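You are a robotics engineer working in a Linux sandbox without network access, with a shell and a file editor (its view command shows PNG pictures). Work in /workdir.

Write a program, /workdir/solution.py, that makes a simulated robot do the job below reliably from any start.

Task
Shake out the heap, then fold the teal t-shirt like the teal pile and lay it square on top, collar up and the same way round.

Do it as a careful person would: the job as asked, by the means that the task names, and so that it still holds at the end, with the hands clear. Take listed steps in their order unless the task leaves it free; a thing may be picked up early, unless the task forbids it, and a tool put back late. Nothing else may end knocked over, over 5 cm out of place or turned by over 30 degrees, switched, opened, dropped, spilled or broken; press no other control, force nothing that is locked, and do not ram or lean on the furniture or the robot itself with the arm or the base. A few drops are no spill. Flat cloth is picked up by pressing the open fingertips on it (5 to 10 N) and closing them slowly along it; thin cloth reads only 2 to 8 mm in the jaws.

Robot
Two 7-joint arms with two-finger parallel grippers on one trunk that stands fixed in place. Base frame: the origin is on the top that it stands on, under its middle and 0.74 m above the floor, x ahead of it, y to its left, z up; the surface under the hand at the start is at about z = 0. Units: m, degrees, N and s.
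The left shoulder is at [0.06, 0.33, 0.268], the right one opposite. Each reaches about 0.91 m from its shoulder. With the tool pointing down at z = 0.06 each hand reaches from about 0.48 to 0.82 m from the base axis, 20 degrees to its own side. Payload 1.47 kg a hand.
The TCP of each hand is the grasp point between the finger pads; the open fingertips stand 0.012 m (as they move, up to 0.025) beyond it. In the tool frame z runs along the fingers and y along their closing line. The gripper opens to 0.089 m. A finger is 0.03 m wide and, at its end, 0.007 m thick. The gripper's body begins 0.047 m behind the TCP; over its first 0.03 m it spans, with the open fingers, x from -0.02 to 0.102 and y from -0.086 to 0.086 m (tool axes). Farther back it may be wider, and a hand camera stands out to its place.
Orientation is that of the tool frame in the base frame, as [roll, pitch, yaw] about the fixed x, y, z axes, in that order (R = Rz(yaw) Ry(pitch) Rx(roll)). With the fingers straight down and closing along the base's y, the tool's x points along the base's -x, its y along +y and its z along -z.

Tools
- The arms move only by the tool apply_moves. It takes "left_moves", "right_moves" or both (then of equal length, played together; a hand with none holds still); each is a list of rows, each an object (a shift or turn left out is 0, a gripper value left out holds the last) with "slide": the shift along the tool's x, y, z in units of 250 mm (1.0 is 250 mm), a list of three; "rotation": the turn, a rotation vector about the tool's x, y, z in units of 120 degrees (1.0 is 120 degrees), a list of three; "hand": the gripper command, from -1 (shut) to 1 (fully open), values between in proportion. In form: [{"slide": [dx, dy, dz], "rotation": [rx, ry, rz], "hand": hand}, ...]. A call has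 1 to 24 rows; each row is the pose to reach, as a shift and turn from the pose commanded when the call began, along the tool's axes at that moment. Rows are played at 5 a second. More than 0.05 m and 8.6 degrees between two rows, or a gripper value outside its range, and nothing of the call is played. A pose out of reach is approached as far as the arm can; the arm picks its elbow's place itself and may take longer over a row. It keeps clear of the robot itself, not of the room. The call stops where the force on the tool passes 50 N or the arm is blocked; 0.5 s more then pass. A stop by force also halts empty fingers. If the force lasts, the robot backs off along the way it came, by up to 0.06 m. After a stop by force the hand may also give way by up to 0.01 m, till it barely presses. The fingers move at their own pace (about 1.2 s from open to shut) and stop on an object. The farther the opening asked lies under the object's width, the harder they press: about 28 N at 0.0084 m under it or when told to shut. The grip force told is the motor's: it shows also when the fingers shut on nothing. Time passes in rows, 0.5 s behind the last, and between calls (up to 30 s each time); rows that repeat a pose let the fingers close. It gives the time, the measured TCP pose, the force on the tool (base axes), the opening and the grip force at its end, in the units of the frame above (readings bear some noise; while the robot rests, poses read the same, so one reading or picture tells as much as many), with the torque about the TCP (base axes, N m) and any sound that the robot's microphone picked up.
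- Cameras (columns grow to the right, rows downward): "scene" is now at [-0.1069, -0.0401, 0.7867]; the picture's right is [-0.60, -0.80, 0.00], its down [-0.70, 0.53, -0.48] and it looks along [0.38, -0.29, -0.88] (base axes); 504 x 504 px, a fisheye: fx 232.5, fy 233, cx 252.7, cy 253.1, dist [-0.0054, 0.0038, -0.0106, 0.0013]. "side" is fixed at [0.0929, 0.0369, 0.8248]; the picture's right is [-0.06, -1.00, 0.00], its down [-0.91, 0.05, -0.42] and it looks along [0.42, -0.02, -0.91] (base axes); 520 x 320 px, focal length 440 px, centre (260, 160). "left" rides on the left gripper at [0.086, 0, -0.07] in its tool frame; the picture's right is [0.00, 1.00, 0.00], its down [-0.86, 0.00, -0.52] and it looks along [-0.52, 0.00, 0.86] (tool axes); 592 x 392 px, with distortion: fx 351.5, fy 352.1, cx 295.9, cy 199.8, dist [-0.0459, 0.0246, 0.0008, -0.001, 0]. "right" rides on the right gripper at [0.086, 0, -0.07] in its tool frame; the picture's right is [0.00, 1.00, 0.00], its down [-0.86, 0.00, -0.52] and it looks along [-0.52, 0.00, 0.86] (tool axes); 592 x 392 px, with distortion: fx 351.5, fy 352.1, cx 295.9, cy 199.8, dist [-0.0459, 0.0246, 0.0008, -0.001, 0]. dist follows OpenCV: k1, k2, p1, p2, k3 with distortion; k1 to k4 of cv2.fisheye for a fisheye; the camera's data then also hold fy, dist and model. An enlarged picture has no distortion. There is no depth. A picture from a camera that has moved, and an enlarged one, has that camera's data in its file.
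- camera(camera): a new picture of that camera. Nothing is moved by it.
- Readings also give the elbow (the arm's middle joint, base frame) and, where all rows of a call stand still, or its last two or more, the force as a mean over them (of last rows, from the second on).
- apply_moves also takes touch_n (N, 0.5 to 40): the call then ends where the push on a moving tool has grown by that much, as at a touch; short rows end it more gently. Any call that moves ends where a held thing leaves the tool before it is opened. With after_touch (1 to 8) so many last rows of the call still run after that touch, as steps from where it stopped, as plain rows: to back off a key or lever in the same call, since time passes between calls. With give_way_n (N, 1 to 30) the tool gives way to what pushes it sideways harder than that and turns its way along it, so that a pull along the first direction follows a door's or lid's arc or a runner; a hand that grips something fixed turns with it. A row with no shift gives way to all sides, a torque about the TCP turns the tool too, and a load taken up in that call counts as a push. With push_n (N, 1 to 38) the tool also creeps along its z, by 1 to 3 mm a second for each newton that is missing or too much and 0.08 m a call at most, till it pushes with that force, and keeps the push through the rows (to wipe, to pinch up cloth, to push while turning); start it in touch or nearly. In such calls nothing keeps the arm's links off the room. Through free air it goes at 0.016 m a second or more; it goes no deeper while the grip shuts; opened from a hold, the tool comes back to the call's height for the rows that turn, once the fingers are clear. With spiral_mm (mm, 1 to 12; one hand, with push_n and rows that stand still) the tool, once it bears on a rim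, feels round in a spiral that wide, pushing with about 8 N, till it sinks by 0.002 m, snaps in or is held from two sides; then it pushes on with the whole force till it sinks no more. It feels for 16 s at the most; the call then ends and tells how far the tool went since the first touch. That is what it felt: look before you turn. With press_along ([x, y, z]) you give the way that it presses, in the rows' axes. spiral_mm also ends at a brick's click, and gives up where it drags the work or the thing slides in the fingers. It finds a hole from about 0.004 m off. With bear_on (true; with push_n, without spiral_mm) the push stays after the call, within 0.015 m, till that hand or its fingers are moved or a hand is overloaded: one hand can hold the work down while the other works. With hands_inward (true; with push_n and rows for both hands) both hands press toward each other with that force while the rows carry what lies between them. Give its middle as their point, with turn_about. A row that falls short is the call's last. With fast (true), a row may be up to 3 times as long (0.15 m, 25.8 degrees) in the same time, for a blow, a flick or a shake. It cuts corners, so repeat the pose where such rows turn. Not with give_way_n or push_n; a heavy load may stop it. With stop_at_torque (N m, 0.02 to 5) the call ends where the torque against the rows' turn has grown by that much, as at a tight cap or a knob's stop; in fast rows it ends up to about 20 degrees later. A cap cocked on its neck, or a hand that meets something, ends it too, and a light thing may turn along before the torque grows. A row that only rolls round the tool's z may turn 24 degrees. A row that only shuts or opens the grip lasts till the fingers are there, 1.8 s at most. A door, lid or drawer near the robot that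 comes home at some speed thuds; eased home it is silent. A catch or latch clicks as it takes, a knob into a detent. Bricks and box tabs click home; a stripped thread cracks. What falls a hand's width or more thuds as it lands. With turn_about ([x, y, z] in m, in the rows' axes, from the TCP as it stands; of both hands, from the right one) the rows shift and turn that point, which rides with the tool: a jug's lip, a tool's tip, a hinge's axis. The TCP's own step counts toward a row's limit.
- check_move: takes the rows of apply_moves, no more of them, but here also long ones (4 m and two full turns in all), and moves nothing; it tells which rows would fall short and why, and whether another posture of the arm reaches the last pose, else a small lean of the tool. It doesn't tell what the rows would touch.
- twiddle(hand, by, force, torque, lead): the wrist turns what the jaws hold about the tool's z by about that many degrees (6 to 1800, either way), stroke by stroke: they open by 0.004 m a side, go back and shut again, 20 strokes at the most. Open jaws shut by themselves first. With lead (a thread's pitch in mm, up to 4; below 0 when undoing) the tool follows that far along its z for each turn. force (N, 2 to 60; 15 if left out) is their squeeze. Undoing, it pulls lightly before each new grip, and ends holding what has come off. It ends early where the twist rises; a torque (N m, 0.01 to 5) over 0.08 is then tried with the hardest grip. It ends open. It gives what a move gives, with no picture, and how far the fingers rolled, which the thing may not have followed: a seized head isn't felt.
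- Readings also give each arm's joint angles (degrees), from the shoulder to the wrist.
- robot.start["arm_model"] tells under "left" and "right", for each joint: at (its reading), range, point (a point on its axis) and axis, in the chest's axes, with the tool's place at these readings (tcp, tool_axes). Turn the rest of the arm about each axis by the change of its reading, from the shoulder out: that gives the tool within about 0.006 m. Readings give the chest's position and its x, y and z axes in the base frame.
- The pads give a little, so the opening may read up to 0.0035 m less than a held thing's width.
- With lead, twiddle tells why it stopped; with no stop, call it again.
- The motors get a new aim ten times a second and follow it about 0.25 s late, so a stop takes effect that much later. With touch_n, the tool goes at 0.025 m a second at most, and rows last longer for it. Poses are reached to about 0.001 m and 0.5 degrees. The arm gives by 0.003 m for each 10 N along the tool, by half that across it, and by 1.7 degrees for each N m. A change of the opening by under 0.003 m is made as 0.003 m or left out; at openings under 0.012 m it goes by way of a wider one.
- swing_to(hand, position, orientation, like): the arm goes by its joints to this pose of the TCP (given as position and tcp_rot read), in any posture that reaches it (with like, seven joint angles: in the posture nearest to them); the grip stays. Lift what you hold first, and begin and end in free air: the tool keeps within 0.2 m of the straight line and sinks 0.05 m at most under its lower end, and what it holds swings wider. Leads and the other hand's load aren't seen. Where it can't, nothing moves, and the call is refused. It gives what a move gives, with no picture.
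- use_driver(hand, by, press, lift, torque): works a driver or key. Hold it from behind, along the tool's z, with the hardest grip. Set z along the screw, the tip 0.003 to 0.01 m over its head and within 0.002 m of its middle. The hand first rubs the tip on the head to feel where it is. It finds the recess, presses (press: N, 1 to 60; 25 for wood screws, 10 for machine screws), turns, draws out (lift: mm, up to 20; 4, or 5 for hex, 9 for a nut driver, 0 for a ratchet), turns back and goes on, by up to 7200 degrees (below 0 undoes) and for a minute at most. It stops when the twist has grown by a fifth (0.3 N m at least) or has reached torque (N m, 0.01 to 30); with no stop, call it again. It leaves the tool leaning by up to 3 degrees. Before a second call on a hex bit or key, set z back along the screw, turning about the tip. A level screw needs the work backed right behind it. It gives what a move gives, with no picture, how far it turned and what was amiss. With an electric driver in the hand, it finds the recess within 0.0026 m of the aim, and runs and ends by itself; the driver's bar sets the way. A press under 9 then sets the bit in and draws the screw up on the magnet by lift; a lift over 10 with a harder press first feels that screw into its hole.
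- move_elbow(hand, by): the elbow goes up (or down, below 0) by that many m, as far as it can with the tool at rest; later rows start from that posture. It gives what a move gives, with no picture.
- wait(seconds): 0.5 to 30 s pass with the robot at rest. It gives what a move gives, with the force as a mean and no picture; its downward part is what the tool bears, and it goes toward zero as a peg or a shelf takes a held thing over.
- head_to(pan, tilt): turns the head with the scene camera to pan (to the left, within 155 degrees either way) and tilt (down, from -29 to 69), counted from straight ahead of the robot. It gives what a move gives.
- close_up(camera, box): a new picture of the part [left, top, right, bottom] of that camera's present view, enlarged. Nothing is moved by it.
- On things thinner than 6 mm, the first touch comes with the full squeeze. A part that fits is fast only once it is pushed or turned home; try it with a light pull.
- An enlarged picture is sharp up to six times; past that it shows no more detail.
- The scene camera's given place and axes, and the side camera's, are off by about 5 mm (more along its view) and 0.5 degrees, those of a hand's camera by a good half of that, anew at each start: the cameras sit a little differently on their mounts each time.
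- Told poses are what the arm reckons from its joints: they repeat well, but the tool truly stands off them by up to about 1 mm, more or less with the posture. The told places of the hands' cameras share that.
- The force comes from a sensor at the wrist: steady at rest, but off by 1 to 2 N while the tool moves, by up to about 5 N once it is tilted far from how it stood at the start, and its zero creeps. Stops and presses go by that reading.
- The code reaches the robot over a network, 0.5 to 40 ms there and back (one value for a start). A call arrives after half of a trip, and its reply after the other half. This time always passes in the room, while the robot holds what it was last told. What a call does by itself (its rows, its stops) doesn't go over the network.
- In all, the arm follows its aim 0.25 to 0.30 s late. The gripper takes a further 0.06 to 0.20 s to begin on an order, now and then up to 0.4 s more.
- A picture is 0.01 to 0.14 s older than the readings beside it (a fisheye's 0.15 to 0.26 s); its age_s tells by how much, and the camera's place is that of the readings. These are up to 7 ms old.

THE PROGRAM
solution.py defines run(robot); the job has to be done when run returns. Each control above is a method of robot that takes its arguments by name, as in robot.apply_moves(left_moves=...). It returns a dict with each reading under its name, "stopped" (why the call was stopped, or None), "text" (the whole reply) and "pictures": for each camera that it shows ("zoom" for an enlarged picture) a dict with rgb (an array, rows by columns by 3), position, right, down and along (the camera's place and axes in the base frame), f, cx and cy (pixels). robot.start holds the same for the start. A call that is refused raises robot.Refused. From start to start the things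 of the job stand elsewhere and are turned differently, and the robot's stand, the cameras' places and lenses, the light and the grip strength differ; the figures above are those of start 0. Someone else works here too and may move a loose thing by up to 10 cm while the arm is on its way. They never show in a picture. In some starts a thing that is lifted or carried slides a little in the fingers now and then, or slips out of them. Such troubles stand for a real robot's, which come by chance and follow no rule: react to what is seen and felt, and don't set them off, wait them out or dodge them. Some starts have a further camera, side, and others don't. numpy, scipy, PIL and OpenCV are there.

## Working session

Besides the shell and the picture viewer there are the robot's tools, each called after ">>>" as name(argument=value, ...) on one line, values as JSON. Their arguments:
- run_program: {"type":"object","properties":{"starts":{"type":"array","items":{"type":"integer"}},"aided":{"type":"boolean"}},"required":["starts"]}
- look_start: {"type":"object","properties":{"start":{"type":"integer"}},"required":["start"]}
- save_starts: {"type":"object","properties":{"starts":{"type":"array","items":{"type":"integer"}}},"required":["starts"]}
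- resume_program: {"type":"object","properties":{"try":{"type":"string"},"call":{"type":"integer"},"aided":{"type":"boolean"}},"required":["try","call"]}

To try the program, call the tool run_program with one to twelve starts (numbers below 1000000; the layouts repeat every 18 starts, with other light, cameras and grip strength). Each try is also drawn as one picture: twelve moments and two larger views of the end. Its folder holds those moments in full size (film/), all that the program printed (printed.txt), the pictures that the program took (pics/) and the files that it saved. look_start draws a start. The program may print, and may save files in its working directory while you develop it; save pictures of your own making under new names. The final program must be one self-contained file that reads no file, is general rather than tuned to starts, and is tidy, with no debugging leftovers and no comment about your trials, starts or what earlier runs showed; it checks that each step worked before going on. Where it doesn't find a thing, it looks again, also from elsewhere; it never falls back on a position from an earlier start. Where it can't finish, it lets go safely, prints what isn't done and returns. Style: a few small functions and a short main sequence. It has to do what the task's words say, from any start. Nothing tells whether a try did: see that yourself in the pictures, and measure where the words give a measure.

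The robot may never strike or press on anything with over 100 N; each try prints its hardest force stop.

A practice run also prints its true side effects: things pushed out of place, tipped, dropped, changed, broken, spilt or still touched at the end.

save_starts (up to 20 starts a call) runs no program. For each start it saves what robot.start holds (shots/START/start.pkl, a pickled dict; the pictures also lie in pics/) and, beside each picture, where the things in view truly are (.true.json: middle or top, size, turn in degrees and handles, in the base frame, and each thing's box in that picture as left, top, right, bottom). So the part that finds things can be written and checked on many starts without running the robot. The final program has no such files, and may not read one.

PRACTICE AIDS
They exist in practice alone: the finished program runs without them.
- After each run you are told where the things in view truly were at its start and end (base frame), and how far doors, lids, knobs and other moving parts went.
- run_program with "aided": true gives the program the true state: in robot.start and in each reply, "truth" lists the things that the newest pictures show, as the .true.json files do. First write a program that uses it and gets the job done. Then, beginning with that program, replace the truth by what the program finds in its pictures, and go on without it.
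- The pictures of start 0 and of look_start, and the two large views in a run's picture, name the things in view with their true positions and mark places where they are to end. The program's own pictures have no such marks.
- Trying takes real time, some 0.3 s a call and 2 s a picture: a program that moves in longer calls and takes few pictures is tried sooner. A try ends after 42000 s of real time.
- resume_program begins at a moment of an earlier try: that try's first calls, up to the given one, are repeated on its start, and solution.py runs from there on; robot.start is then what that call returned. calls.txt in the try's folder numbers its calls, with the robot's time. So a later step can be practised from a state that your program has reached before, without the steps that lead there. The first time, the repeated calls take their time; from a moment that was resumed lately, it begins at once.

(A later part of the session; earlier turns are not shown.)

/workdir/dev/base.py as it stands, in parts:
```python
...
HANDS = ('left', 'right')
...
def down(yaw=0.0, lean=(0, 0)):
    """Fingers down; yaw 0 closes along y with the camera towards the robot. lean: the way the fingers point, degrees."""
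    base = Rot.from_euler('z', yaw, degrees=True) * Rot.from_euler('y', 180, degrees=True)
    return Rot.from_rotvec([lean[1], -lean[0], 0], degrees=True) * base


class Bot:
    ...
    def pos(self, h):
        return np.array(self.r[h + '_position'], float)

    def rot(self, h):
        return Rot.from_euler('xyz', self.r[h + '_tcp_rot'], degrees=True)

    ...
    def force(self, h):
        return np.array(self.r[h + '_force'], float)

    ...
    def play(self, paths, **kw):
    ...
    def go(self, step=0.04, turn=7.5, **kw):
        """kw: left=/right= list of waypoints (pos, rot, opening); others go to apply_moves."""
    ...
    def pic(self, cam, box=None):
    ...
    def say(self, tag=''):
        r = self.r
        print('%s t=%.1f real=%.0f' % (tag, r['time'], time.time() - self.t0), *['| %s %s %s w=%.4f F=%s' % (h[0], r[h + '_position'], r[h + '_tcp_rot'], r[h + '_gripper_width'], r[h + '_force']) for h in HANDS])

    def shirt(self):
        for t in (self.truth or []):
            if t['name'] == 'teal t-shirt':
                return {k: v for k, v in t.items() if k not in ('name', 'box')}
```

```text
 t=4.4 real=20 | l [0.3001, 0.501, 0.3509] [-179.7, 0.2, -1.0] w=0.0887 F=[0.2, -0.1, 0.2] | r [0.2502, -0.6197, 0.351] [179.8, 0.2, 0.8] w=0.0887 F=[0.4, -0.7, 0.0]
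 t=7.5 real=32 | l [0.3, 0.4998, 0.351] [-179.7, 0.2, -0.8] w=0.0887 F=[0.0, -0.1, 0.1] | r [0.4493, -0.3286, 0.04] [179.7, 0.0, 1.3] w=0.0400 F=[0.0, -0.2, -0.1]
stopped: stopped in row 1 (right hand): the force on the tool changed by as much as was asked; the commanded pose now lies on the row's line, as far along as the tool got
 t=9.1 real=40 | l [0.3001, 0.4998, 0.351] [-179.7, 0.2, -0.9] w=0.0887 F=[-0.2, 0.0, 0.1] | r [0.4505, -0.3294, 0.0241] [-180.0, 0.0, 1.3] w=0.0400 F=[0.4, 0.3, 0.4]
 t=9.8 real=43 | l [0.3001, 0.4998, 0.351] [-179.7, 0.2, -0.9] w=0.0887 F=[0.0, 0.0, 0.1] | r [0.4498, -0.331, 0.04] [-180.0, -0.1, 0.8] w=0.0400 F=[0.1, -0.2, -0.2]
stopped: stopped in row 1 (right hand): the force on the tool passed its limit at 50 N (the readings are from after the stop); the commanded pose is now the measured one
 t=10.8 real=47 | l [0.3001, 0.4998, 0.351] [-179.7, 0.2, -0.9] w=0.0887 F=[-0.2, -0.1, 0.0] | r [0.4496, -0.3297, 0.0242] [-180.0, 0.1, 0.8] w=0.0400 F=[-0.3, 0.1, 1.1]
 t=12.1 real=53 | l [0.3001, 0.4998, 0.351] [-179.7, 0.2, -0.9] w=0.0887 F=[-0.1, -0.1, 0.1] | r [0.4503, -0.3297, 0.0243] [-180.0, 0.0, 0.8] w=0.0000 F=[-1.7, -0.6, 9.5]
wall 11:22:09

start 202: the program ran to its end; ended at 14 s after 9 calls; force stops 1, the hardest at 50 N; side effects: none; picture: runs/005_start202/film.png
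truly, at the start (base frame, m): teal t-shirt middle [0.441, -0.067, 0.032], its own corners (two of the hem, then the upper outer ends) [[0.445, -0.146, 0.001], [0.436, -0.074, 0.001], [0.539, -0.018, 0.001], [0.364, -0.122, 0.001]], the middle of its top edge [0.463, 0.017, 0.005], 21% lying open; folded teal t-shirt middle [0.325, 0.172, 0.031], turned -97.0 degrees; folded teal t-shirt middle [0.323, 0.169, 0.01], turned -100.0 degrees; laundry tray middle [0.61, 0.237, 0.03], turned -92.0 degrees; storm peg middle [0.42, 0.37, 0.008], turned -100.0 degrees; storm peg middle [0.36, 0.37, 0.008], turned -82.0 degrees; peg tin middle [0.25, 0.37, 0.02], turned -90.0 degrees
truly, at the end (base frame, m): teal t-shirt middle [0.441, -0.067, 0.032], its own corners (two of the hem, then the upper outer ends) [[0.445, -0.146, 0.001], [0.436, -0.074, 0.001], [0.539, -0.018, 0.001], [0.364, -0.122, 0.001]], the middle of its top edge [0.463, 0.017, 0.005], 21% lying open; folded orange shorts middle [0.309, -0.627, 0.008], turned -91.0 degrees; folded orange shorts middle [0.329, -0.624, 0.024], turned -89.0 degrees; orange shorts middle [0.613, -0.6, 0.038], its own corners (two of the hem, then the upper outer ends) [[0.568, -0.589, 0.005], [0.577, -0.719, 0.005], [0.681, -0.718, 0.01], [0.707, -0.57, 0.006]], the middle of its top edge [0.634, -0.675, 0.005], 18% lying open; laundry tray middle [0.62, -0.62, 0.03], turned -90.0 degrees; peg tin middle [0.25, 0.37, 0.02], turned -90.0 degrees; storm peg middle [0.36, 0.37, 0.008], turned -82.0 degrees; storm peg middle [0.42, 0.37, 0.008], turned -100.0 degrees
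wall 11:22:11 /workdir/runs/005_start202 ['scene', 'right', 'left', 'side']
 t=2.9 real=10 | l [0.3503, 0.3002, 0.3497] [-179.9, -0.2, -89.8] w=0.0888 F=[0.1, 0.0, 0.3] | r [0.2987, -0.5009, 0.35] [179.9, -0.4, 90.1] w=0.0888 F=[0.5, 0.2, -0.3]
 t=4.4 real=17 | l [0.3004, 0.5006, 0.3512] [-179.7, 0.1, -0.9] w=0.0888 F=[0.8, -0.8, 0.0] | r [0.2511, -0.6191, 0.3507] [179.5, 0.3, 0.6] w=0.0888 F=[0.1, 0.1, -0.3]
[-14.4, -36.9, -14.0, 128.0, -8.7, 88.1, -26.3] [5.7, -39.6, -42.1, 119.9, -25.9, 91.4, -30.5]
 t=4.4 real=19 | l [0.3004, 0.5006, 0.3512] [-179.7, 0.1, -0.9] w=0.0888 F=[0.8, -0.8, 0.0] | r [0.2511, -0.6191, 0.3507] [179.5, 0.3, 0.6] w=0.0888 F=[0.1, 0.1, -0.3]
 t=8.3 real=33 | l [0.3007, 0.5002, 0.3514] [-179.8, 0.1, -1.1] w=0.0888 F=[0.2, -0.5, 0.2] | r [0.4501, -0.3285, 0.0418] [-179.8, -0.2, 1.4] w=0.0403 F=[0.0, 0.0, -0.2]
stopped: stopped in row 1 (right hand): the force on the tool changed by as much as was asked; the commanded pose now lies on the row's line, as far along as the tool got
 t=9.9 real=41 | l [0.3006, 0.5003, 0.3514] [-179.8, 0.1, -1.1] w=0.0888 F=[0.2, -0.4, 0.2] | r [0.4497, -0.3303, 0.0245] [179.8, -0.1, 0.9] w=0.0403 F=[-0.4, -0.4, 1.8]
 t=11.6 real=48 | l [0.3006, 0.5003, 0.3514] [-179.8, 0.1, -1.1] w=0.0888 F=[0.2, -0.4, 0.2] | r [0.4502, -0.3291, 0.0388] [-179.7, -0.1, 1.0] w=0.0403 F=[0.0, 0.0, -0.2]
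stopped: stopped in row 1 (right hand): the force on the tool passed its limit at 50 N (the readings are from after the stop); the commanded pose is now the measured one
 t=12.6 real=52 | l [0.3006, 0.5003, 0.3514] [-179.8, 0.1, -1.1] w=0.0888 F=[0.2, -0.5, 0.0] | r [0.4491, -0.3298, 0.0244] [179.9, 0.0, 0.9] w=0.0403 F=[-0.1, 0.0, 0.9]
 t=13.9 real=58 | l [0.3005, 0.5004, 0.3514] [-179.8, 0.1, -1.1] w=0.0888 F=[0.2, -0.5, 0.0] | r [0.4514, -0.3299, 0.0247] [179.9, -0.1, 0.9] w=0.0000 F=[-2.1, 0.5, 11.7]
wall 11:23:09

start 303: the program ran to its end; ended at 15 s after 9 calls; force stops 0; side effects: none; picture: runs/005_start303/film.png
truly, at the start (base frame, m): teal t-shirt middle [0.441, -0.067, 0.032], its own corners (two of the hem, then the upper outer ends) [[0.445, -0.146, 0.001], [0.436, -0.074, 0.001], [0.539, -0.018, 0.001], [0.364, -0.122, 0.001]], the middle of its top edge [0.463, 0.017, 0.005], 21% lying open; folded teal t-shirt middle [0.347, 0.146, 0.031], turned -87.0 degrees; folded teal t-shirt middle [0.347, 0.151, 0.01], turned -89.0 degrees; laundry tray middle [0.611, 0.251, 0.03], turned -89.0 degrees; storm peg middle [0.36, 0.37, 0.008], turned -82.0 degrees; storm peg middle [0.42, 0.37, 0.008], turned -100.0 degrees; peg tin middle [0.25, 0.37, 0.02], turned -90.0 degrees
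truly, at the end (base frame, m): teal t-shirt middle [0.441, -0.067, 0.032], its own corners (two of the hem, then the upper outer ends) [[0.445, -0.146, 0.001], [0.436, -0.074, 0.001], [0.539, -0.018, 0.001], [0.364, -0.122, 0.001]], the middle of its top edge [0.463, 0.017, 0.005], 21% lying open; folded orange shorts middle [0.309, -0.627, 0.008], turned -91.0 degrees; folded orange shorts middle [0.329, -0.624, 0.024], turned -89.0 degrees; orange shorts middle [0.613, -0.6, 0.038], its own corners (two of the hem, then the upper outer ends) [[0.568, -0.589, 0.005], [0.577, -0.719, 0.005], [0.681, -0.718, 0.01], [0.707, -0.57, 0.006]], the middle of its top edge [0.634, -0.675, 0.005], 18% lying open; laundry tray middle [0.62, -0.62, 0.03], turned -90.0 degrees; peg tin middle [0.25, 0.37, 0.02], turned -90.0 degrees; storm peg middle [0.36, 0.37, 0.008], turned -82.0 degrees; storm peg middle [0.42, 0.37, 0.008], turned -100.0 degrees
wall 11:22:11 /workdir/runs/005_start303 ['scene', 'right', 'left', 'side']
 t=3.6 real=14 | l [0.351, 0.2998, 0.3498] [-179.7, 0.2, -90.1] w=0.0889 F=[-0.1, 0.2, -0.1] | r [0.3008, -0.4993, 0.3503] [-179.9, 0.0, 90.0] w=0.0889 F=[0.1, -0.1, -0.1]
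 t=5.0 real=20 | l [0.2994, 0.5012, 0.3492] [179.6, 0.0, -0.5] w=0.0889 F=[0.1, 0.2, -0.2] | r [0.25, -0.6206, 0.3492] [-179.6, -0.2, 0.6] w=0.0889 F=[0.2, 0.2, -0.1]
[-11.9, -37.3, -16.2, 128.2, -9.4, 88.3, -25.1] [-5.2, -34.2, -37.2, 120.3, -19.5, 88.3, -37.3]
 t=5.0 real=22 | l [0.2994, 0.5012, 0.3492] [179.6, 0.0, -0.5] w=0.0889 F=[0.1, 0.2, -0.2] | r [0.25, -0.6206, 0.3492] [-179.6, -0.2, 0.6] w=0.0889 F=[0.2, 0.2, -0.1]
 t=8.8 real=36 | l [0.299, 0.4999, 0.3501] [179.8, 0.1, -1.0] w=0.0889 F=[0.0, 0.1, 0.0] | r [0.4462, -0.332, 0.0384] [179.8, 0.1, 1.4] w=0.0402 F=[0.1, 0.1, 0.1]
stopped: stopped in row 1 (right hand): the force on the tool changed by as much as was asked; the commanded pose now lies on the row's line, as far along as the tool got
 t=10.2 real=44 | l [0.2989, 0.5, 0.3501] [179.8, 0.1, -1.0] w=0.0889 F=[0.1, 0.0, 0.1] | r [0.4493, -0.3302, 0.0239] [179.8, 0.0, 1.4] w=0.0402 F=[0.1, -0.1, 1.2]
 t=11.8 real=51 | l [0.2989, 0.4999, 0.3501] [179.8, 0.1, -1.0] w=0.0889 F=[0.1, 0.0, -0.1] | r [0.4499, -0.329, 0.0402] [179.8, 0.0, 0.9] w=0.0402 F=[-0.2, 0.2, 0.1]
 t=13.3 real=57 | l [0.2989, 0.5, 0.3501] [179.8, 0.1, -1.0] w=0.0889 F=[0.2, 0.0, 0.0] | r [0.4512, -0.3309, 0.024] [-179.9, 0.0, 0.7] w=0.0363 F=[-0.8, -0.9, 6.8]
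 t=14.6 real=62 | l [0.2989, 0.5, 0.3501] [179.8, 0.0, -1.0] w=0.0889 F=[0.1, -0.1, 0.0] | r [0.451, -0.3289, 0.024] [-180.0, -0.1, 1.3] w=0.0000 F=[-1.9, 0.2, 14.9]
wall 11:23:13
```

```bash
cd /workdir
cat > dev/vis.py <<'EOF'
import numpy as np, cv2, json, pickle, glob
def load(path):
    p=json.load(open(path[:-4]+'.json')); p={k:(np.array(v) if isinstance(v,list) else v) for k,v in p.items()}
    p['rgb']=cv2.imread(path)[:,:,::-1].copy(); return p
def project(p,X):
    d=np.asarray(X,float)-p['position']
    x,y,z=d@p['right'],d@p['down'],d@p['along']
    x,y=x/z,y/z
    if p.get('model')=='fisheye':
        r=np.hypot(x,y)+1e-12; t=np.arctan(r); k=p['dist']; s=t*(1+k[0]*t**2+k[1]*t**4+k[2]*t**6+k[3]*t**8)/r; x,y=x*s,y*s
    elif p.get('model')=='radial':
        k1,k2,p1,p2,k3=p['dist']; r2=x*x+y*y; s=1+k1*r2+k2*r2**2+k3*r2**3
        x,y=x*s+2*p1*x*y+p2*(r2+2*x*x),y*s+p1*(r2+2*y*y)+2*p2*x*y
    return np.stack([p['f']*x+p['cx'],p.get('fy',p['f'])*y+p['cy']],-1)
def top(p,x0=0.05,x1=0.85,y0=-0.6,y1=0.4,res=0.002,z=0.0,grid=True,marks=()):
    xs=np.arange(x1,x0,-res); ys=np.arange(y1,y0,-res)
    X,Y=np.meshgrid(xs,ys,indexing='ij')
    uv=project(p,np.stack([X,Y,np.full_like(X,z)],-1)).astype(np.float32)
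    im=cv2.remap(p['rgb'][:,:,::-1].copy(),uv[...,0],uv[...,1],cv2.INTER_CUBIC)
    px=lambda q:(int(round((y1-q[1])/res)),int(round((x1-q[0])/res)))
    if grid:
        for x in np.arange(np.ceil(x0*10)/10,x1,0.1):
            cv2.putText(im,'%.1f'%x,(0,px((x,0))[1]+4),0,0.4,(0,0,255),1)
            for y in np.arange(np.ceil(y0*10)/10,y1,0.1): cv2.drawMarker(im,px((x,y)),(0,0,255),cv2.MARKER_CROSS,5)
        for y in np.arange(np.ceil(y0*10)/10,y1,0.1): cv2.putText(im,'%.1f'%y,(px((0,y))[0]-12,12),0,0.4,(0,0,255),1)
    for i,m in enumerate(marks):
        cv2.circle(im,px(m),3,(255,0,255),-1); cv2.putText(im,str(i),(px(m)[0]+4,px(m)[1]),0,0.45,(255,255,255),1)
    return im
def sheet(ims,cols,path='/workdir/tmp/v.png',scale=1.0,labels=None):
    h=max(i.shape[0] for i in ims); w=max(i.shape[1] for i in ims)
    rows=(len(ims)+cols-1)//cols; out=np.zeros((rows*h,cols*w,3),np.uint8)
    for k,i in enumerate(ims): out[k//cols*h:k//cols*h+i.shape[0],k%cols*w:k%cols*w+i.shape[1]]=i
    if scale!=1: out=cv2.resize(out,None,fx=scale,fy=scale,interpolation=cv2.INTER_AREA)
    for k,l in enumerate(labels or []): cv2.putText(out,str(l),(int(k%cols*w*scale)+3,int((k//cols+1)*h*scale)-5),0,0.45,(0,255,255),1)
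    cv2.imwrite(path,out)
EOF
cd dev; python3 -c "
from vis import *
ims=[]
for s,m in ((15,[[0.445,-0.146],[0.436,-0.074],[0.539,-0.018],[0.364,-0.122],[0.463,0.017]]),(3,[[0.455,0.006],[0.464,-0.066],[0.361,-0.123],[0.536,-0.018],[0.437,-0.157]])):
    p,_=pickle.load(open(f'../runs/005_start{s}/view.pkl','rb'))
    ims.append(top(p,0.28,0.65,-0.25,0.1,0.0007,marks=m))
p=load('../shots/3/pics/000_right.png'); ims.append(top(p,0.28,0.65,-0.25,0.1,0.0007,marks=m))
sheet(ims,3)
"
```

```text
(no output)
```

View /workdir/tmp/v.png

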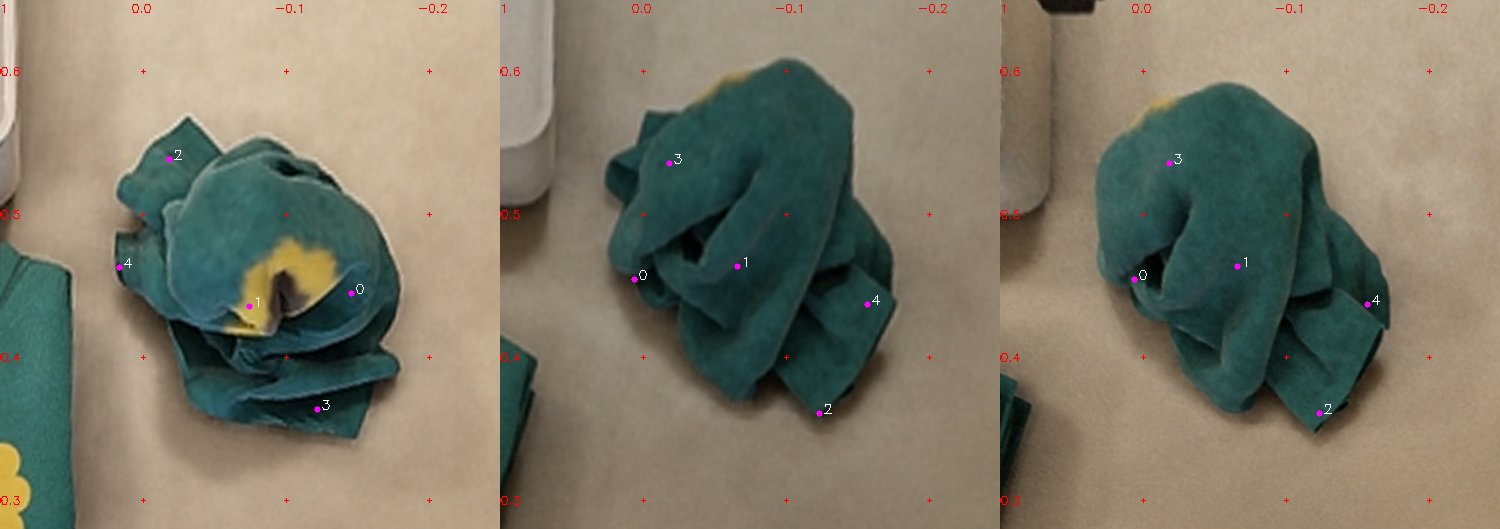

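```bash
cd /workdir; python3 - <<'EOF'
import pickle
print({tuple(pickle.load(open(f'shots/{i}/start.pkl','rb'))['left_position']):i for i in range(18)})
EOF
cat >> dev/base.py <<'EOF'


_print = print
def print(*a):
    with open('log.txt', 'a') as f:
        _print(*a, file=f)


def start_id(robot):
    p = np.array(robot.start['left_position'] + robot.start['right_position'])
    return min(IDS, key=lambda i: np.abs(np.array(IDS[i]) - p).sum())


def snap(b, tag, box=(150, 150, 354, 354), cams=()):
    p = b.pic('scene', list(box))
    cv2.imwrite(tag + '.png', p['rgb'][:, :, ::-1])
    pickle.dump((p, b.truth, {k: v for k, v in b.r.items() if k != 'pictures'}), open(tag + '.pkl', 'wb'))
    b.say(tag)
    s = b.shirt()
    if s:
        print('    ', {k: s[k] for k in ('own_corners', 'neck', 'lies_open', 'top_z', 'centre') if k in s})
    for c in cams:
        q = b.pic(c)
        cv2.imwrite(tag + '_' + c + '.png', q['rgb'][:, :, ::-1])
        pickle.dump((q, b.truth, None), open(tag + '_' + c + '.pkl', 'wb'))
    return p


def pinch(b, hands, w0=0.04, push=7, wait=4):
    gs = [w0] * wait + list(np.linspace(w0, 0, 5)[1:]) + [0, 0]
    b.play({h: [(b.pos(h), b.rot(h), g) for g in gs] for h in hands}, push_n=push)
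    b.say('pinched')

EOF
python3 - <<'EOF' >> dev/base.py
import pickle
print('IDS =', {i:(lambda s:s['left_position']+s['right_position'])(pickle.load(open(f'/workdir/shots/{i}/start.pkl','rb'))) for i in range(18)})
EOF
cat > dev/e3.py <<'EOF'

HIGH = (150, 60, 354, 300)

def run(robot):
    b = Bot(robot)
    sid = start_id(robot)
    print('start', sid)
    b.r = robot.head_to(pan=-8, tilt=58)
    b.truth = robot.start['truth']
    s = b.shirt()
    c = np.array(s['centre'][:2])
    A, B = sorted([np.array(p[:2]) for p in s['own_corners'][2:]], key=lambda p: -p[1])
    P = lambda p, z: [p[0], p[1], z]
    y0 = c[1] - 0.13
    if sid in (0, 3, 1, 11):
        w0 = {0: 0.04, 3: 0.04, 1: 0.06, 11: 0.03}[sid]
        b.go(left=(P(A + [0.03, 0.08], 0.25), down(100), w0), right=(P(B + [0, -0.05], 0.25), down(0), w0), step=0.14, turn=24, fast=True)
        b.go(left=[(P(A + [0.02, 0.02], 0.18), down(205)), (P(A, 0.06),)], right=[(P(B, 0.18), down(10)), (P(B, 0.06),)], step=0.1, turn=24, fast=True)
        b.go(left=(P(A, 0.036),), right=(P(B, 0.036),), step=0.008)
        b.say('over')
        pinch(b, HANDS, w0)
        snap(b, 's1_pinched')
        b.go(left=[(P(A, 0.15),), ([0.47, y0 + 0.17, 0.47], down(180))], right=[(P(B, 0.15),), ([0.47, y0 - 0.17, 0.47], down(-20))])
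        snap(b, 's2_up', HIGH)
        for d in (0.21, 0.235, 0.25, 0.265, 0.28, 0.295):
            b.go(left=([0.47, y0 + d, 0.47],), right=([0.47, y0 - d, 0.47],), step=0.02)
            b.say('spread %.3f' % d)
            if b.force('right')[1] - b.force('left')[1] > 4:
                break
        snap(b, 's3_spread', HIGH)
        L, R = b.pos('left') - [0, 0.005, 0], b.pos('right') + [0, 0.005, 0]
        if sid in (0, 11):
            sh = [[0, 0, -0.10], [0, 0, 0.0]] * 3
        else:
            sh = [[0.10, 0, -0.03], [0.10, 0, -0.03], [-0.03, 0, 0.0], [-0.03, 0, 0.0]] * 2
        b.play({'left': [(L + d, b.rot('left'), None) for d in sh], 'right': [(R + d, b.rot('right'), None) for d in sh]}, fast=True)
        snap(b, 's4_shaken', HIGH)
        if sid in (0, 3):
            way = [(0.62, 0.42), (0.60, 0.28), (0.32, 0.06)]
        else:
            way = [(0.32, 0.42), (0.32, 0.28), (0.62, 0.06)]
        b.go(left=[([x, L[1], z],) for x, z in way], right=[([x, R[1], z],) for x, z in way])
        snap(b, 's5_laid')
        b.go(left=(None, None, 0.04), right=(None, None, 0.04))
        b.go(left=([0.35, 0.35, 0.3],), right=([0.35, -0.55, 0.3],), step=0.1, fast=True)
        snap(b, 's6_free')
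    elif sid == 15:
        b.go(left=([0.35, 0.35, 0.35], down(120), 0.04), right=(P(B, 0.25), down(0), 0.04), step=0.14, turn=24, fast=True)
        b.go(right=(P(B, 0.06),), step=0.1, fast=True)
        b.go(right=(P(B, 0.036),), step=0.008)
        pinch(b, ['right'])
        b.go(right=[(P(B, 0.15),), ([0.5, y0, 0.5], down(0, (45, 0))), ([0.55, y0, 0.72], down(0, (80, 0)))])
        snap(b, 's2_up', HIGH, ['left'])
        R = b.pos('right')
        b.play({'right': [(R + d, b.rot('right'), None) for d in [[0, 0, -0.12], [0, 0, 0.0]] * 3]}, fast=True)
        snap(b, 's3_shaken', HIGH)
        b.go(right=[([0.66, y0, 0.5], down(0, (45, 0))), ([0.5, y0, 0.25], down(0)), ([0.28, y0 + 0.1, 0.12],)])
        snap(b, 's5_laid')
    else:
        b.go(left=([0.35, 0.35, 0.35], down(120), 0.04), right=(P(c, 0.25), down(-30), 0.05), step=0.14, turn=24, fast=True)
        b.go(right=(P(c, 0.09),), step=0.1, fast=True)
        b.go(right=(None, None, 0.0))
        b.say('shut')
        b.go(right=[([0.47, y0, 0.52],)])
        snap(b, 's2_up', HIGH)
        R = b.pos('right')
        b.play({'right': [(R + d, b.rot('right'), None) for d in [[0, 0, -0.14], [0, 0, 0.0]] * 3]}, fast=True)
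        snap(b, 's3_shaken', HIGH)
        b.play({'right': [(R + d, b.rot('right'), None) for d in [[0.07, 0, -0.02], [0.07, 0, -0.02], [-0.07, 0, 0.0], [-0.07, 0, 0.0]] * 2]}, fast=True)
        snap(b, 's4_shaken', HIGH)
        b.go(right=[([0.62, y0, 0.35],), ([0.6, y0, 0.2],), ([0.35, y0, 0.05],)])
        b.go(right=(None, None, 0.05))
        b.go(right=([0.35, -0.55, 0.3],), step=0.1, fast=True)
        snap(b, 's6_free')
EOF
cat dev/base.py dev/e3.py > solution.py; python3 -c "import solution"
```

```text
{(0.4493, 0.1116, 0.2817): 0, (0.3374, 0.1991, 0.3409): 1, (0.3794, 0.0972, 0.3516): 2, (0.4471, 0.1196, 0.2644): 3, (0.377, 0.1064, 0.3706): 4, (0.3828, 0.0813, 0.3071): 5, (0.4452, 0.1273, 0.2731): 6, (0.3292, 0.2123, 0.3706): 7, (0.3859, 0.0686, 0.3318): 8, (0.377, 0.1056, 0.3497): 9, (0.4355, 0.1576, 0.2983): 10, (0.4519, 0.0992, 0.2627): 11, (0.4366, 0.1538, 0.282): 12, (0.3709, 0.1227, 0.3644): 13, (0.3826, 0.087, 0.3375): 14, (0.385, 0.0712, 0.3329): 15, (0.3864, 0.062, 0.3372): 16, (0.3703, 0.1279, 0.3047): 17}
```

>>> run_program(starts=[0,3,1,11,15,9], aided=true)

```text
start 0: the program ran to its end; ended at 26 s after 17 calls; force stops 0; side effects: none; picture: runs/006_start0/film.png
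truly, at the start (base frame, m): teal t-shirt middle [0.441, -0.067, 0.032], its own corners (two of the hem, then the upper outer ends) [[0.445, -0.146, 0.001], [0.436, -0.074, 0.001], [0.539, -0.018, 0.001], [0.364, -0.122, 0.001]], the middle of its top edge [0.463, 0.017, 0.005], 21% lying open; folded teal t-shirt middle [0.304, 0.184, 0.031], turned -110.0 degrees; folded teal t-shirt middle [0.303, 0.191, 0.01], turned -113.0 degrees; laundry tray middle [0.619, 0.245, 0.03], turned -90.0 degrees; storm peg middle [0.42, 0.37, 0.008], turned -100.0 degrees; storm peg middle [0.36, 0.37, 0.008], turned -82.0 degrees; peg tin middle [0.25, 0.37, 0.02], turned -90.0 degrees
truly, at the end (base frame, m): teal t-shirt middle [0.57, -0.383, 0.028], its own corners (two of the hem, then the upper outer ends) [[0.623, -0.478, 0.056], [0.588, -0.287, 0.001], [0.546, -0.263, 0.028], [0.516, -0.436, 0.039]], the middle of its top edge [0.522, -0.435, 0.001], 23% lying open; folded orange shorts middle [0.329, -0.624, 0.024], turned -89.0 degrees; storm peg middle [0.36, 0.37, 0.008], turned -82.0 degrees; folded orange shorts middle [0.31, -0.627, 0.008], turned -91.0 degrees; storm peg middle [0.42, 0.37, 0.008], turned -100.0 degrees; peg tin middle [0.25, 0.37, 0.02], turned -90.0 degrees; folded teal t-shirt middle [0.304, 0.184, 0.031], turned -110.0 degrees; folded teal t-shirt middle [0.303, 0.191, 0.01], turned -113.0 degrees; orange shorts middle [0.614, -0.599, 0.037], its own corners (two of the hem, then the upper outer ends) [[0.568, -0.589, 0.005], [0.577, -0.719, 0.005], [0.682, -0.717, 0.01], [0.707, -0.569, 0.006]], the middle of its top edge [0.634, -0.675, 0.005], 18% lying open; laundry tray middle [0.62, -0.62, 0.03], turned -90.0 degrees; laundry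 tray middle [0.619, 0.245, 0.03], turned -90.0 degrees

start 3: the program ran to its end; ended at 25 s after 17 calls; force stops 0; side effects: none; picture: runs/006_start3/film.png
truly, at the start (base frame, m): teal t-shirt middle [0.459, -0.073, 0.032], its own corners (two of the hem, then the upper outer ends) [[0.455, 0.006, 0.001], [0.464, -0.066, 0.001], [0.361, -0.123, 0.001], [0.536, -0.018, 0.001]], the middle of its top edge [0.437, -0.157, 0.005], 20% lying open; folded teal t-shirt middle [0.306, 0.182, 0.031], turned -103.0 degrees; folded teal t-shirt middle [0.304, 0.184, 0.01], turned -105.0 degrees; laundry tray middle [0.61, 0.212, 0.03], turned -91.0 degrees; storm peg middle [0.42, 0.37, 0.008], turned -100.0 degrees; storm peg middle [0.36, 0.37, 0.008], turned -82.0 degrees; peg tin middle [0.25, 0.37, 0.02], turned -90.0 degrees
truly, at the end (base frame, m): teal t-shirt middle [0.614, -0.384, 0.034], its own corners (two of the hem, then the upper outer ends) [[0.549, -0.185, 0.008], [0.617, -0.336, 0.001], [0.584, -0.466, 0.062], [0.637, -0.317, 0.006]], the middle of its top edge [0.639, -0.417, 0.002], 22% lying open; folded orange shorts middle [0.329, -0.624, 0.024], turned -89.0 degrees; storm peg middle [0.36, 0.37, 0.008], turned -82.0 degrees; folded orange shorts middle [0.309, -0.627, 0.008], turned -91.0 degrees; storm peg middle [0.42, 0.37, 0.008], turned -100.0 degrees; peg tin middle [0.25, 0.37, 0.02], turned -90.0 degrees; folded teal t-shirt middle [0.306, 0.182, 0.031], turned -103.0 degrees; folded teal t-shirt middle [0.304, 0.184, 0.01], turned -105.0 degrees; orange shorts middle [0.613, -0.599, 0.036], its own corners (two of the hem, then the upper outer ends) [[0.568, -0.589, 0.005], [0.577, -0.72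, 0.005], [0.681, -0.718, 0.01], [0.707, -0.57, 0.006]], the middle of its top edge [0.634, -0.675, 0.005], 18% lying open; laundry tray middle [0.62, -0.62, 0.03], turned -90.0 degrees; laundry tray middle [0.61, 0.212, 0.03], turned -91.0 degrees

start 1: the program ran to its end; ended at 32 s after 17 calls; force stops 0; side effects: none; picture: runs/006_start1/film.png
truly, at the start (base frame, m): teal t-shirt middle [0.441, 0.033, 0.032], its own corners (two of the hem, then the upper outer ends) [[0.445, -0.046, 0.001], [0.436, 0.026, 0.001], [0.539, 0.082, 0.001], [0.364, -0.022, 0.001]], the middle of its top edge [0.463, 0.117, 0.005], 21% lying open; folded teal t-shirt middle [0.319, 0.274, 0.031], turned -91.0 degrees; folded teal t-shirt middle [0.318, 0.276, 0.01], turned -93.0 degrees; storm peg middle [0.36, 0.47, 0.008], turned -82.0 degrees; storm peg middle [0.42, 0.47, 0.008], turned -100.0 degrees; peg tin middle [0.25, 0.47, 0.02], turned -90.0 degrees; laundry tray middle [0.597, 0.339, 0.03], turned -88.0 degrees
truly, at the end (base frame, m): teal t-shirt middle [0.59, -0.165, 0.01], its own corners (two of the hem, then the upper outer ends) [[0.428, -0.299, 0.002], [0.459, 0.014, 0.006], [0.547, 0.012, 0.005], [0.64, -0.328, 0.029]], the middle of its top edge [0.576, -0.146, 0.006], 52% lying open; folded orange shorts middle [0.329, -0.524, 0.024], turned -89.0 degrees; folded teal t-shirt middle [0.319, 0.274, 0.031], turned -91.0 degrees; folded orange shorts middle [0.31, -0.527, 0.008], turned -91.0 degrees; folded teal t-shirt middle [0.318, 0.276, 0.01], turned -93.0 degrees; storm peg middle [0.36, 0.47, 0.008], turned -82.0 degrees; storm peg middle [0.42, 0.47, 0.008], turned -100.0 degrees; peg tin middle [0.25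, 0.47, 0.02], turned -90.0 degrees; laundry tray middle [0.597, 0.339, 0.03], turned -88.0 degrees; orange shorts middle [0.614, -0.499, 0.038], its own corners (two of the hem, then the upper outer ends) [[0.568, -0.489, 0.005], [0.577, -0.619, 0.005], [0.682, -0.617, 0.01], [0.707, -0.469, 0.006]], the middle of its top edge [0.634, -0.575, 0.005], 18% lying open; laundry tray middle [0.62, -0.52, 0.03], turned -90.0 degrees

start 11: the program ran to its end; ended at 26 s after 17 calls; force stops 0; side effects: none; picture: runs/006_start11/film.png
truly, at the start (base frame, m): teal t-shirt middle [0.459, -0.073, 0.032], its own corners (two of the hem, then the upper outer ends) [[0.455, 0.006, 0.001], [0.464, -0.066, 0.001], [0.361, -0.123, 0.001], [0.536, -0.018, 0.001]], the middle of its top edge [0.437, -0.157, 0.005], 20% lying open; folded teal t-shirt middle [0.324, 0.196, 0.031], turned -103.0 degrees; folded teal t-shirt middle [0.323, 0.197, 0.01], turned -106.0 degrees; laundry tray middle [0.607, 0.254, 0.03], turned -89.0 degrees; storm peg middle [0.42, 0.37, 0.008], turned -100.0 degrees; storm peg middle [0.36, 0.37, 0.008], turned -82.0 degrees; peg tin middle [0.25, 0.37, 0.02], turned -90.0 degrees
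truly, at the end (base frame, m): teal t-shirt middle [0.561, -0.173, 0.009], its own corners (two of the hem, then the upper outer ends) [[0.352, -0.056, 0.002], [0.408, -0.358, 0.01], [0.678, -0.388, 0.008], [0.613, 0.012, 0.006]], the middle of its top edge [0.541, -0.185, 0.002], 65% lying open; folded orange shorts middle [0.329, -0.624, 0.024], turned -89.0 degrees; storm peg middle [0.36, 0.37, 0.008], turned -82.0 degrees; folded orange shorts middle [0.309, -0.627, 0.008], turned -91.0 degrees; storm peg middle [0.42, 0.37, 0.008], turned -100.0 degrees; peg tin middle [0.25, 0.37, 0.02], turned -90.0 degrees; folded teal t-shirt middle [0.324, 0.196, 0.031], turned -103.0 degrees; folded teal t-shirt middle [0.323, 0.197, 0.01], turned -106.0 degrees; orange shorts middle [0.613, -0.6, 0.038], its own corners (two of the hem, then the upper outer ends) [[0.568, -0.589, 0.005], [0.577, -0.719, 0.005], [0.681, -0.718, 0.01], [0.707, -0.57, 0.006]], the middle of its top edge [0.634, -0.675, 0.005], 18% lying open; laundry tray middle [0.607, 0.254, 0.03], turned -89.0 degrees; laundry tray middle [0.62, -0.62, 0.03], turned -90.0 degrees

start 15: the program ran to its end; ended at 24 s after 13 calls; force stops 0; side effects: line tee is still touched; picture: runs/006_start15/film.png
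truly, at the start (base frame, m): teal t-shirt middle [0.441, -0.067, 0.032], its own corners (two of the hem, then the upper outer ends) [[0.445, -0.146, 0.001], [0.436, -0.074, 0.001], [0.539, -0.018, 0.001], [0.364, -0.122, 0.001]], the middle of its top edge [0.463, 0.017, 0.005], 21% lying open; folded teal t-shirt middle [0.347, 0.146, 0.031], turned -87.0 degrees; folded teal t-shirt middle [0.347, 0.151, 0.01], turned -89.0 degrees; laundry tray middle [0.611, 0.251, 0.03], turned -89.0 degrees; storm peg middle [0.36, 0.37, 0.008], turned -82.0 degrees; storm peg middle [0.42, 0.37, 0.008], turned -100.0 degrees
truly, at the end (base frame, m): teal t-shirt middle [0.443, -0.16, 0.029], its own corners (two of the hem, then the upper outer ends) [[0.44, -0.211, 0.002], [0.649, -0.25, 0.01], [0.622, -0.203, 0.001], [0.282, -0.101, 0.09]], the middle of its top edge [0.435, -0.146, 0.001], 36% lying open; folded teal t-shirt middle [0.347, 0.146, 0.031], turned -87.0 degrees; folded teal t-shirt middle [0.347, 0.151, 0.01], turned -89.0 degrees; storm peg middle [0.36, 0.37, 0.008], turned -82.0 degrees; storm peg middle [0.42, 0.37, 0.008], turned -100.0 degrees; peg tin middle [0.25, 0.37, 0.02], turned -90.0 degrees; laundry tray middle [0.611, 0.251, 0.03], turned -89.0 degrees

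start 9: the program ran to its end; ended at 27 s after 15 calls; force stops 0; side effects: none; picture: runs/006_start9/film.png
truly, at the start (base frame, m): teal t-shirt middle [0.441, -0.067, 0.032], its own corners (two of the hem, then the upper outer ends) [[0.445, -0.146, 0.001], [0.436, -0.074, 0.001], [0.539, -0.018, 0.001], [0.364, -0.122, 0.001]], the middle of its top edge [0.463, 0.017, 0.005], 21% lying open; folded teal t-shirt middle [0.326, 0.198, 0.031], turned -89.0 degrees; folded teal t-shirt middle [0.325, 0.201, 0.01], turned -92.0 degrees; laundry tray middle [0.593, 0.233, 0.03], turned -88.0 degrees; storm peg middle [0.36, 0.37, 0.008], turned -82.0 degrees; storm peg middle [0.42, 0.37, 0.008], turned -100.0 degrees; peg tin middle [0.25, 0.37, 0.02], turned -90.0 degrees
truly, at the end (base frame, m): teal t-shirt middle [0.438, -0.21, 0.026], its own corners (two of the hem, then the upper outer ends) [[0.504, -0.172, 0.028], [0.507, -0.219, 0.016], [0.5, -0.106, 0.001], [0.58, -0.238, 0.002]], the middle of its top edge [0.475, -0.182, 0.01], 22% lying open; folded orange shorts middle [0.329, -0.624, 0.024], turned -89.0 degrees; folded orange shorts middle [0.309, -0.627, 0.008], turned -91.0 degrees; storm peg middle [0.36, 0.37, 0.008], turned -82.0 degrees; storm peg middle [0.42, 0.37, 0.008], turned -100.0 degrees; peg tin middle [0.25, 0.37, 0.02], turned -90.0 degrees; folded teal t-shirt middle [0.326, 0.198, 0.031], turned -89.0 degrees; folded teal t-shirt middle [0.325, 0.201, 0.01], turned -92.0 degrees; orange shorts middle [0.613, -0.6, 0.038], its own corners (two of the hem, then the upper outer ends) [[0.568, -0.589, 0.005], [0.577, -0.719, 0.005], [0.681, -0.718, 0.01], [0.707, -0.57, 0.006]], the middle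 of its top edge [0.634, -0.675, 0.005], 18% lying open; laundry tray middle [0.62, -0.62, 0.03], turned -90.0 degrees; laundry tray middle [0.593, 0.233, 0.03], turned -88.0 degrees
```

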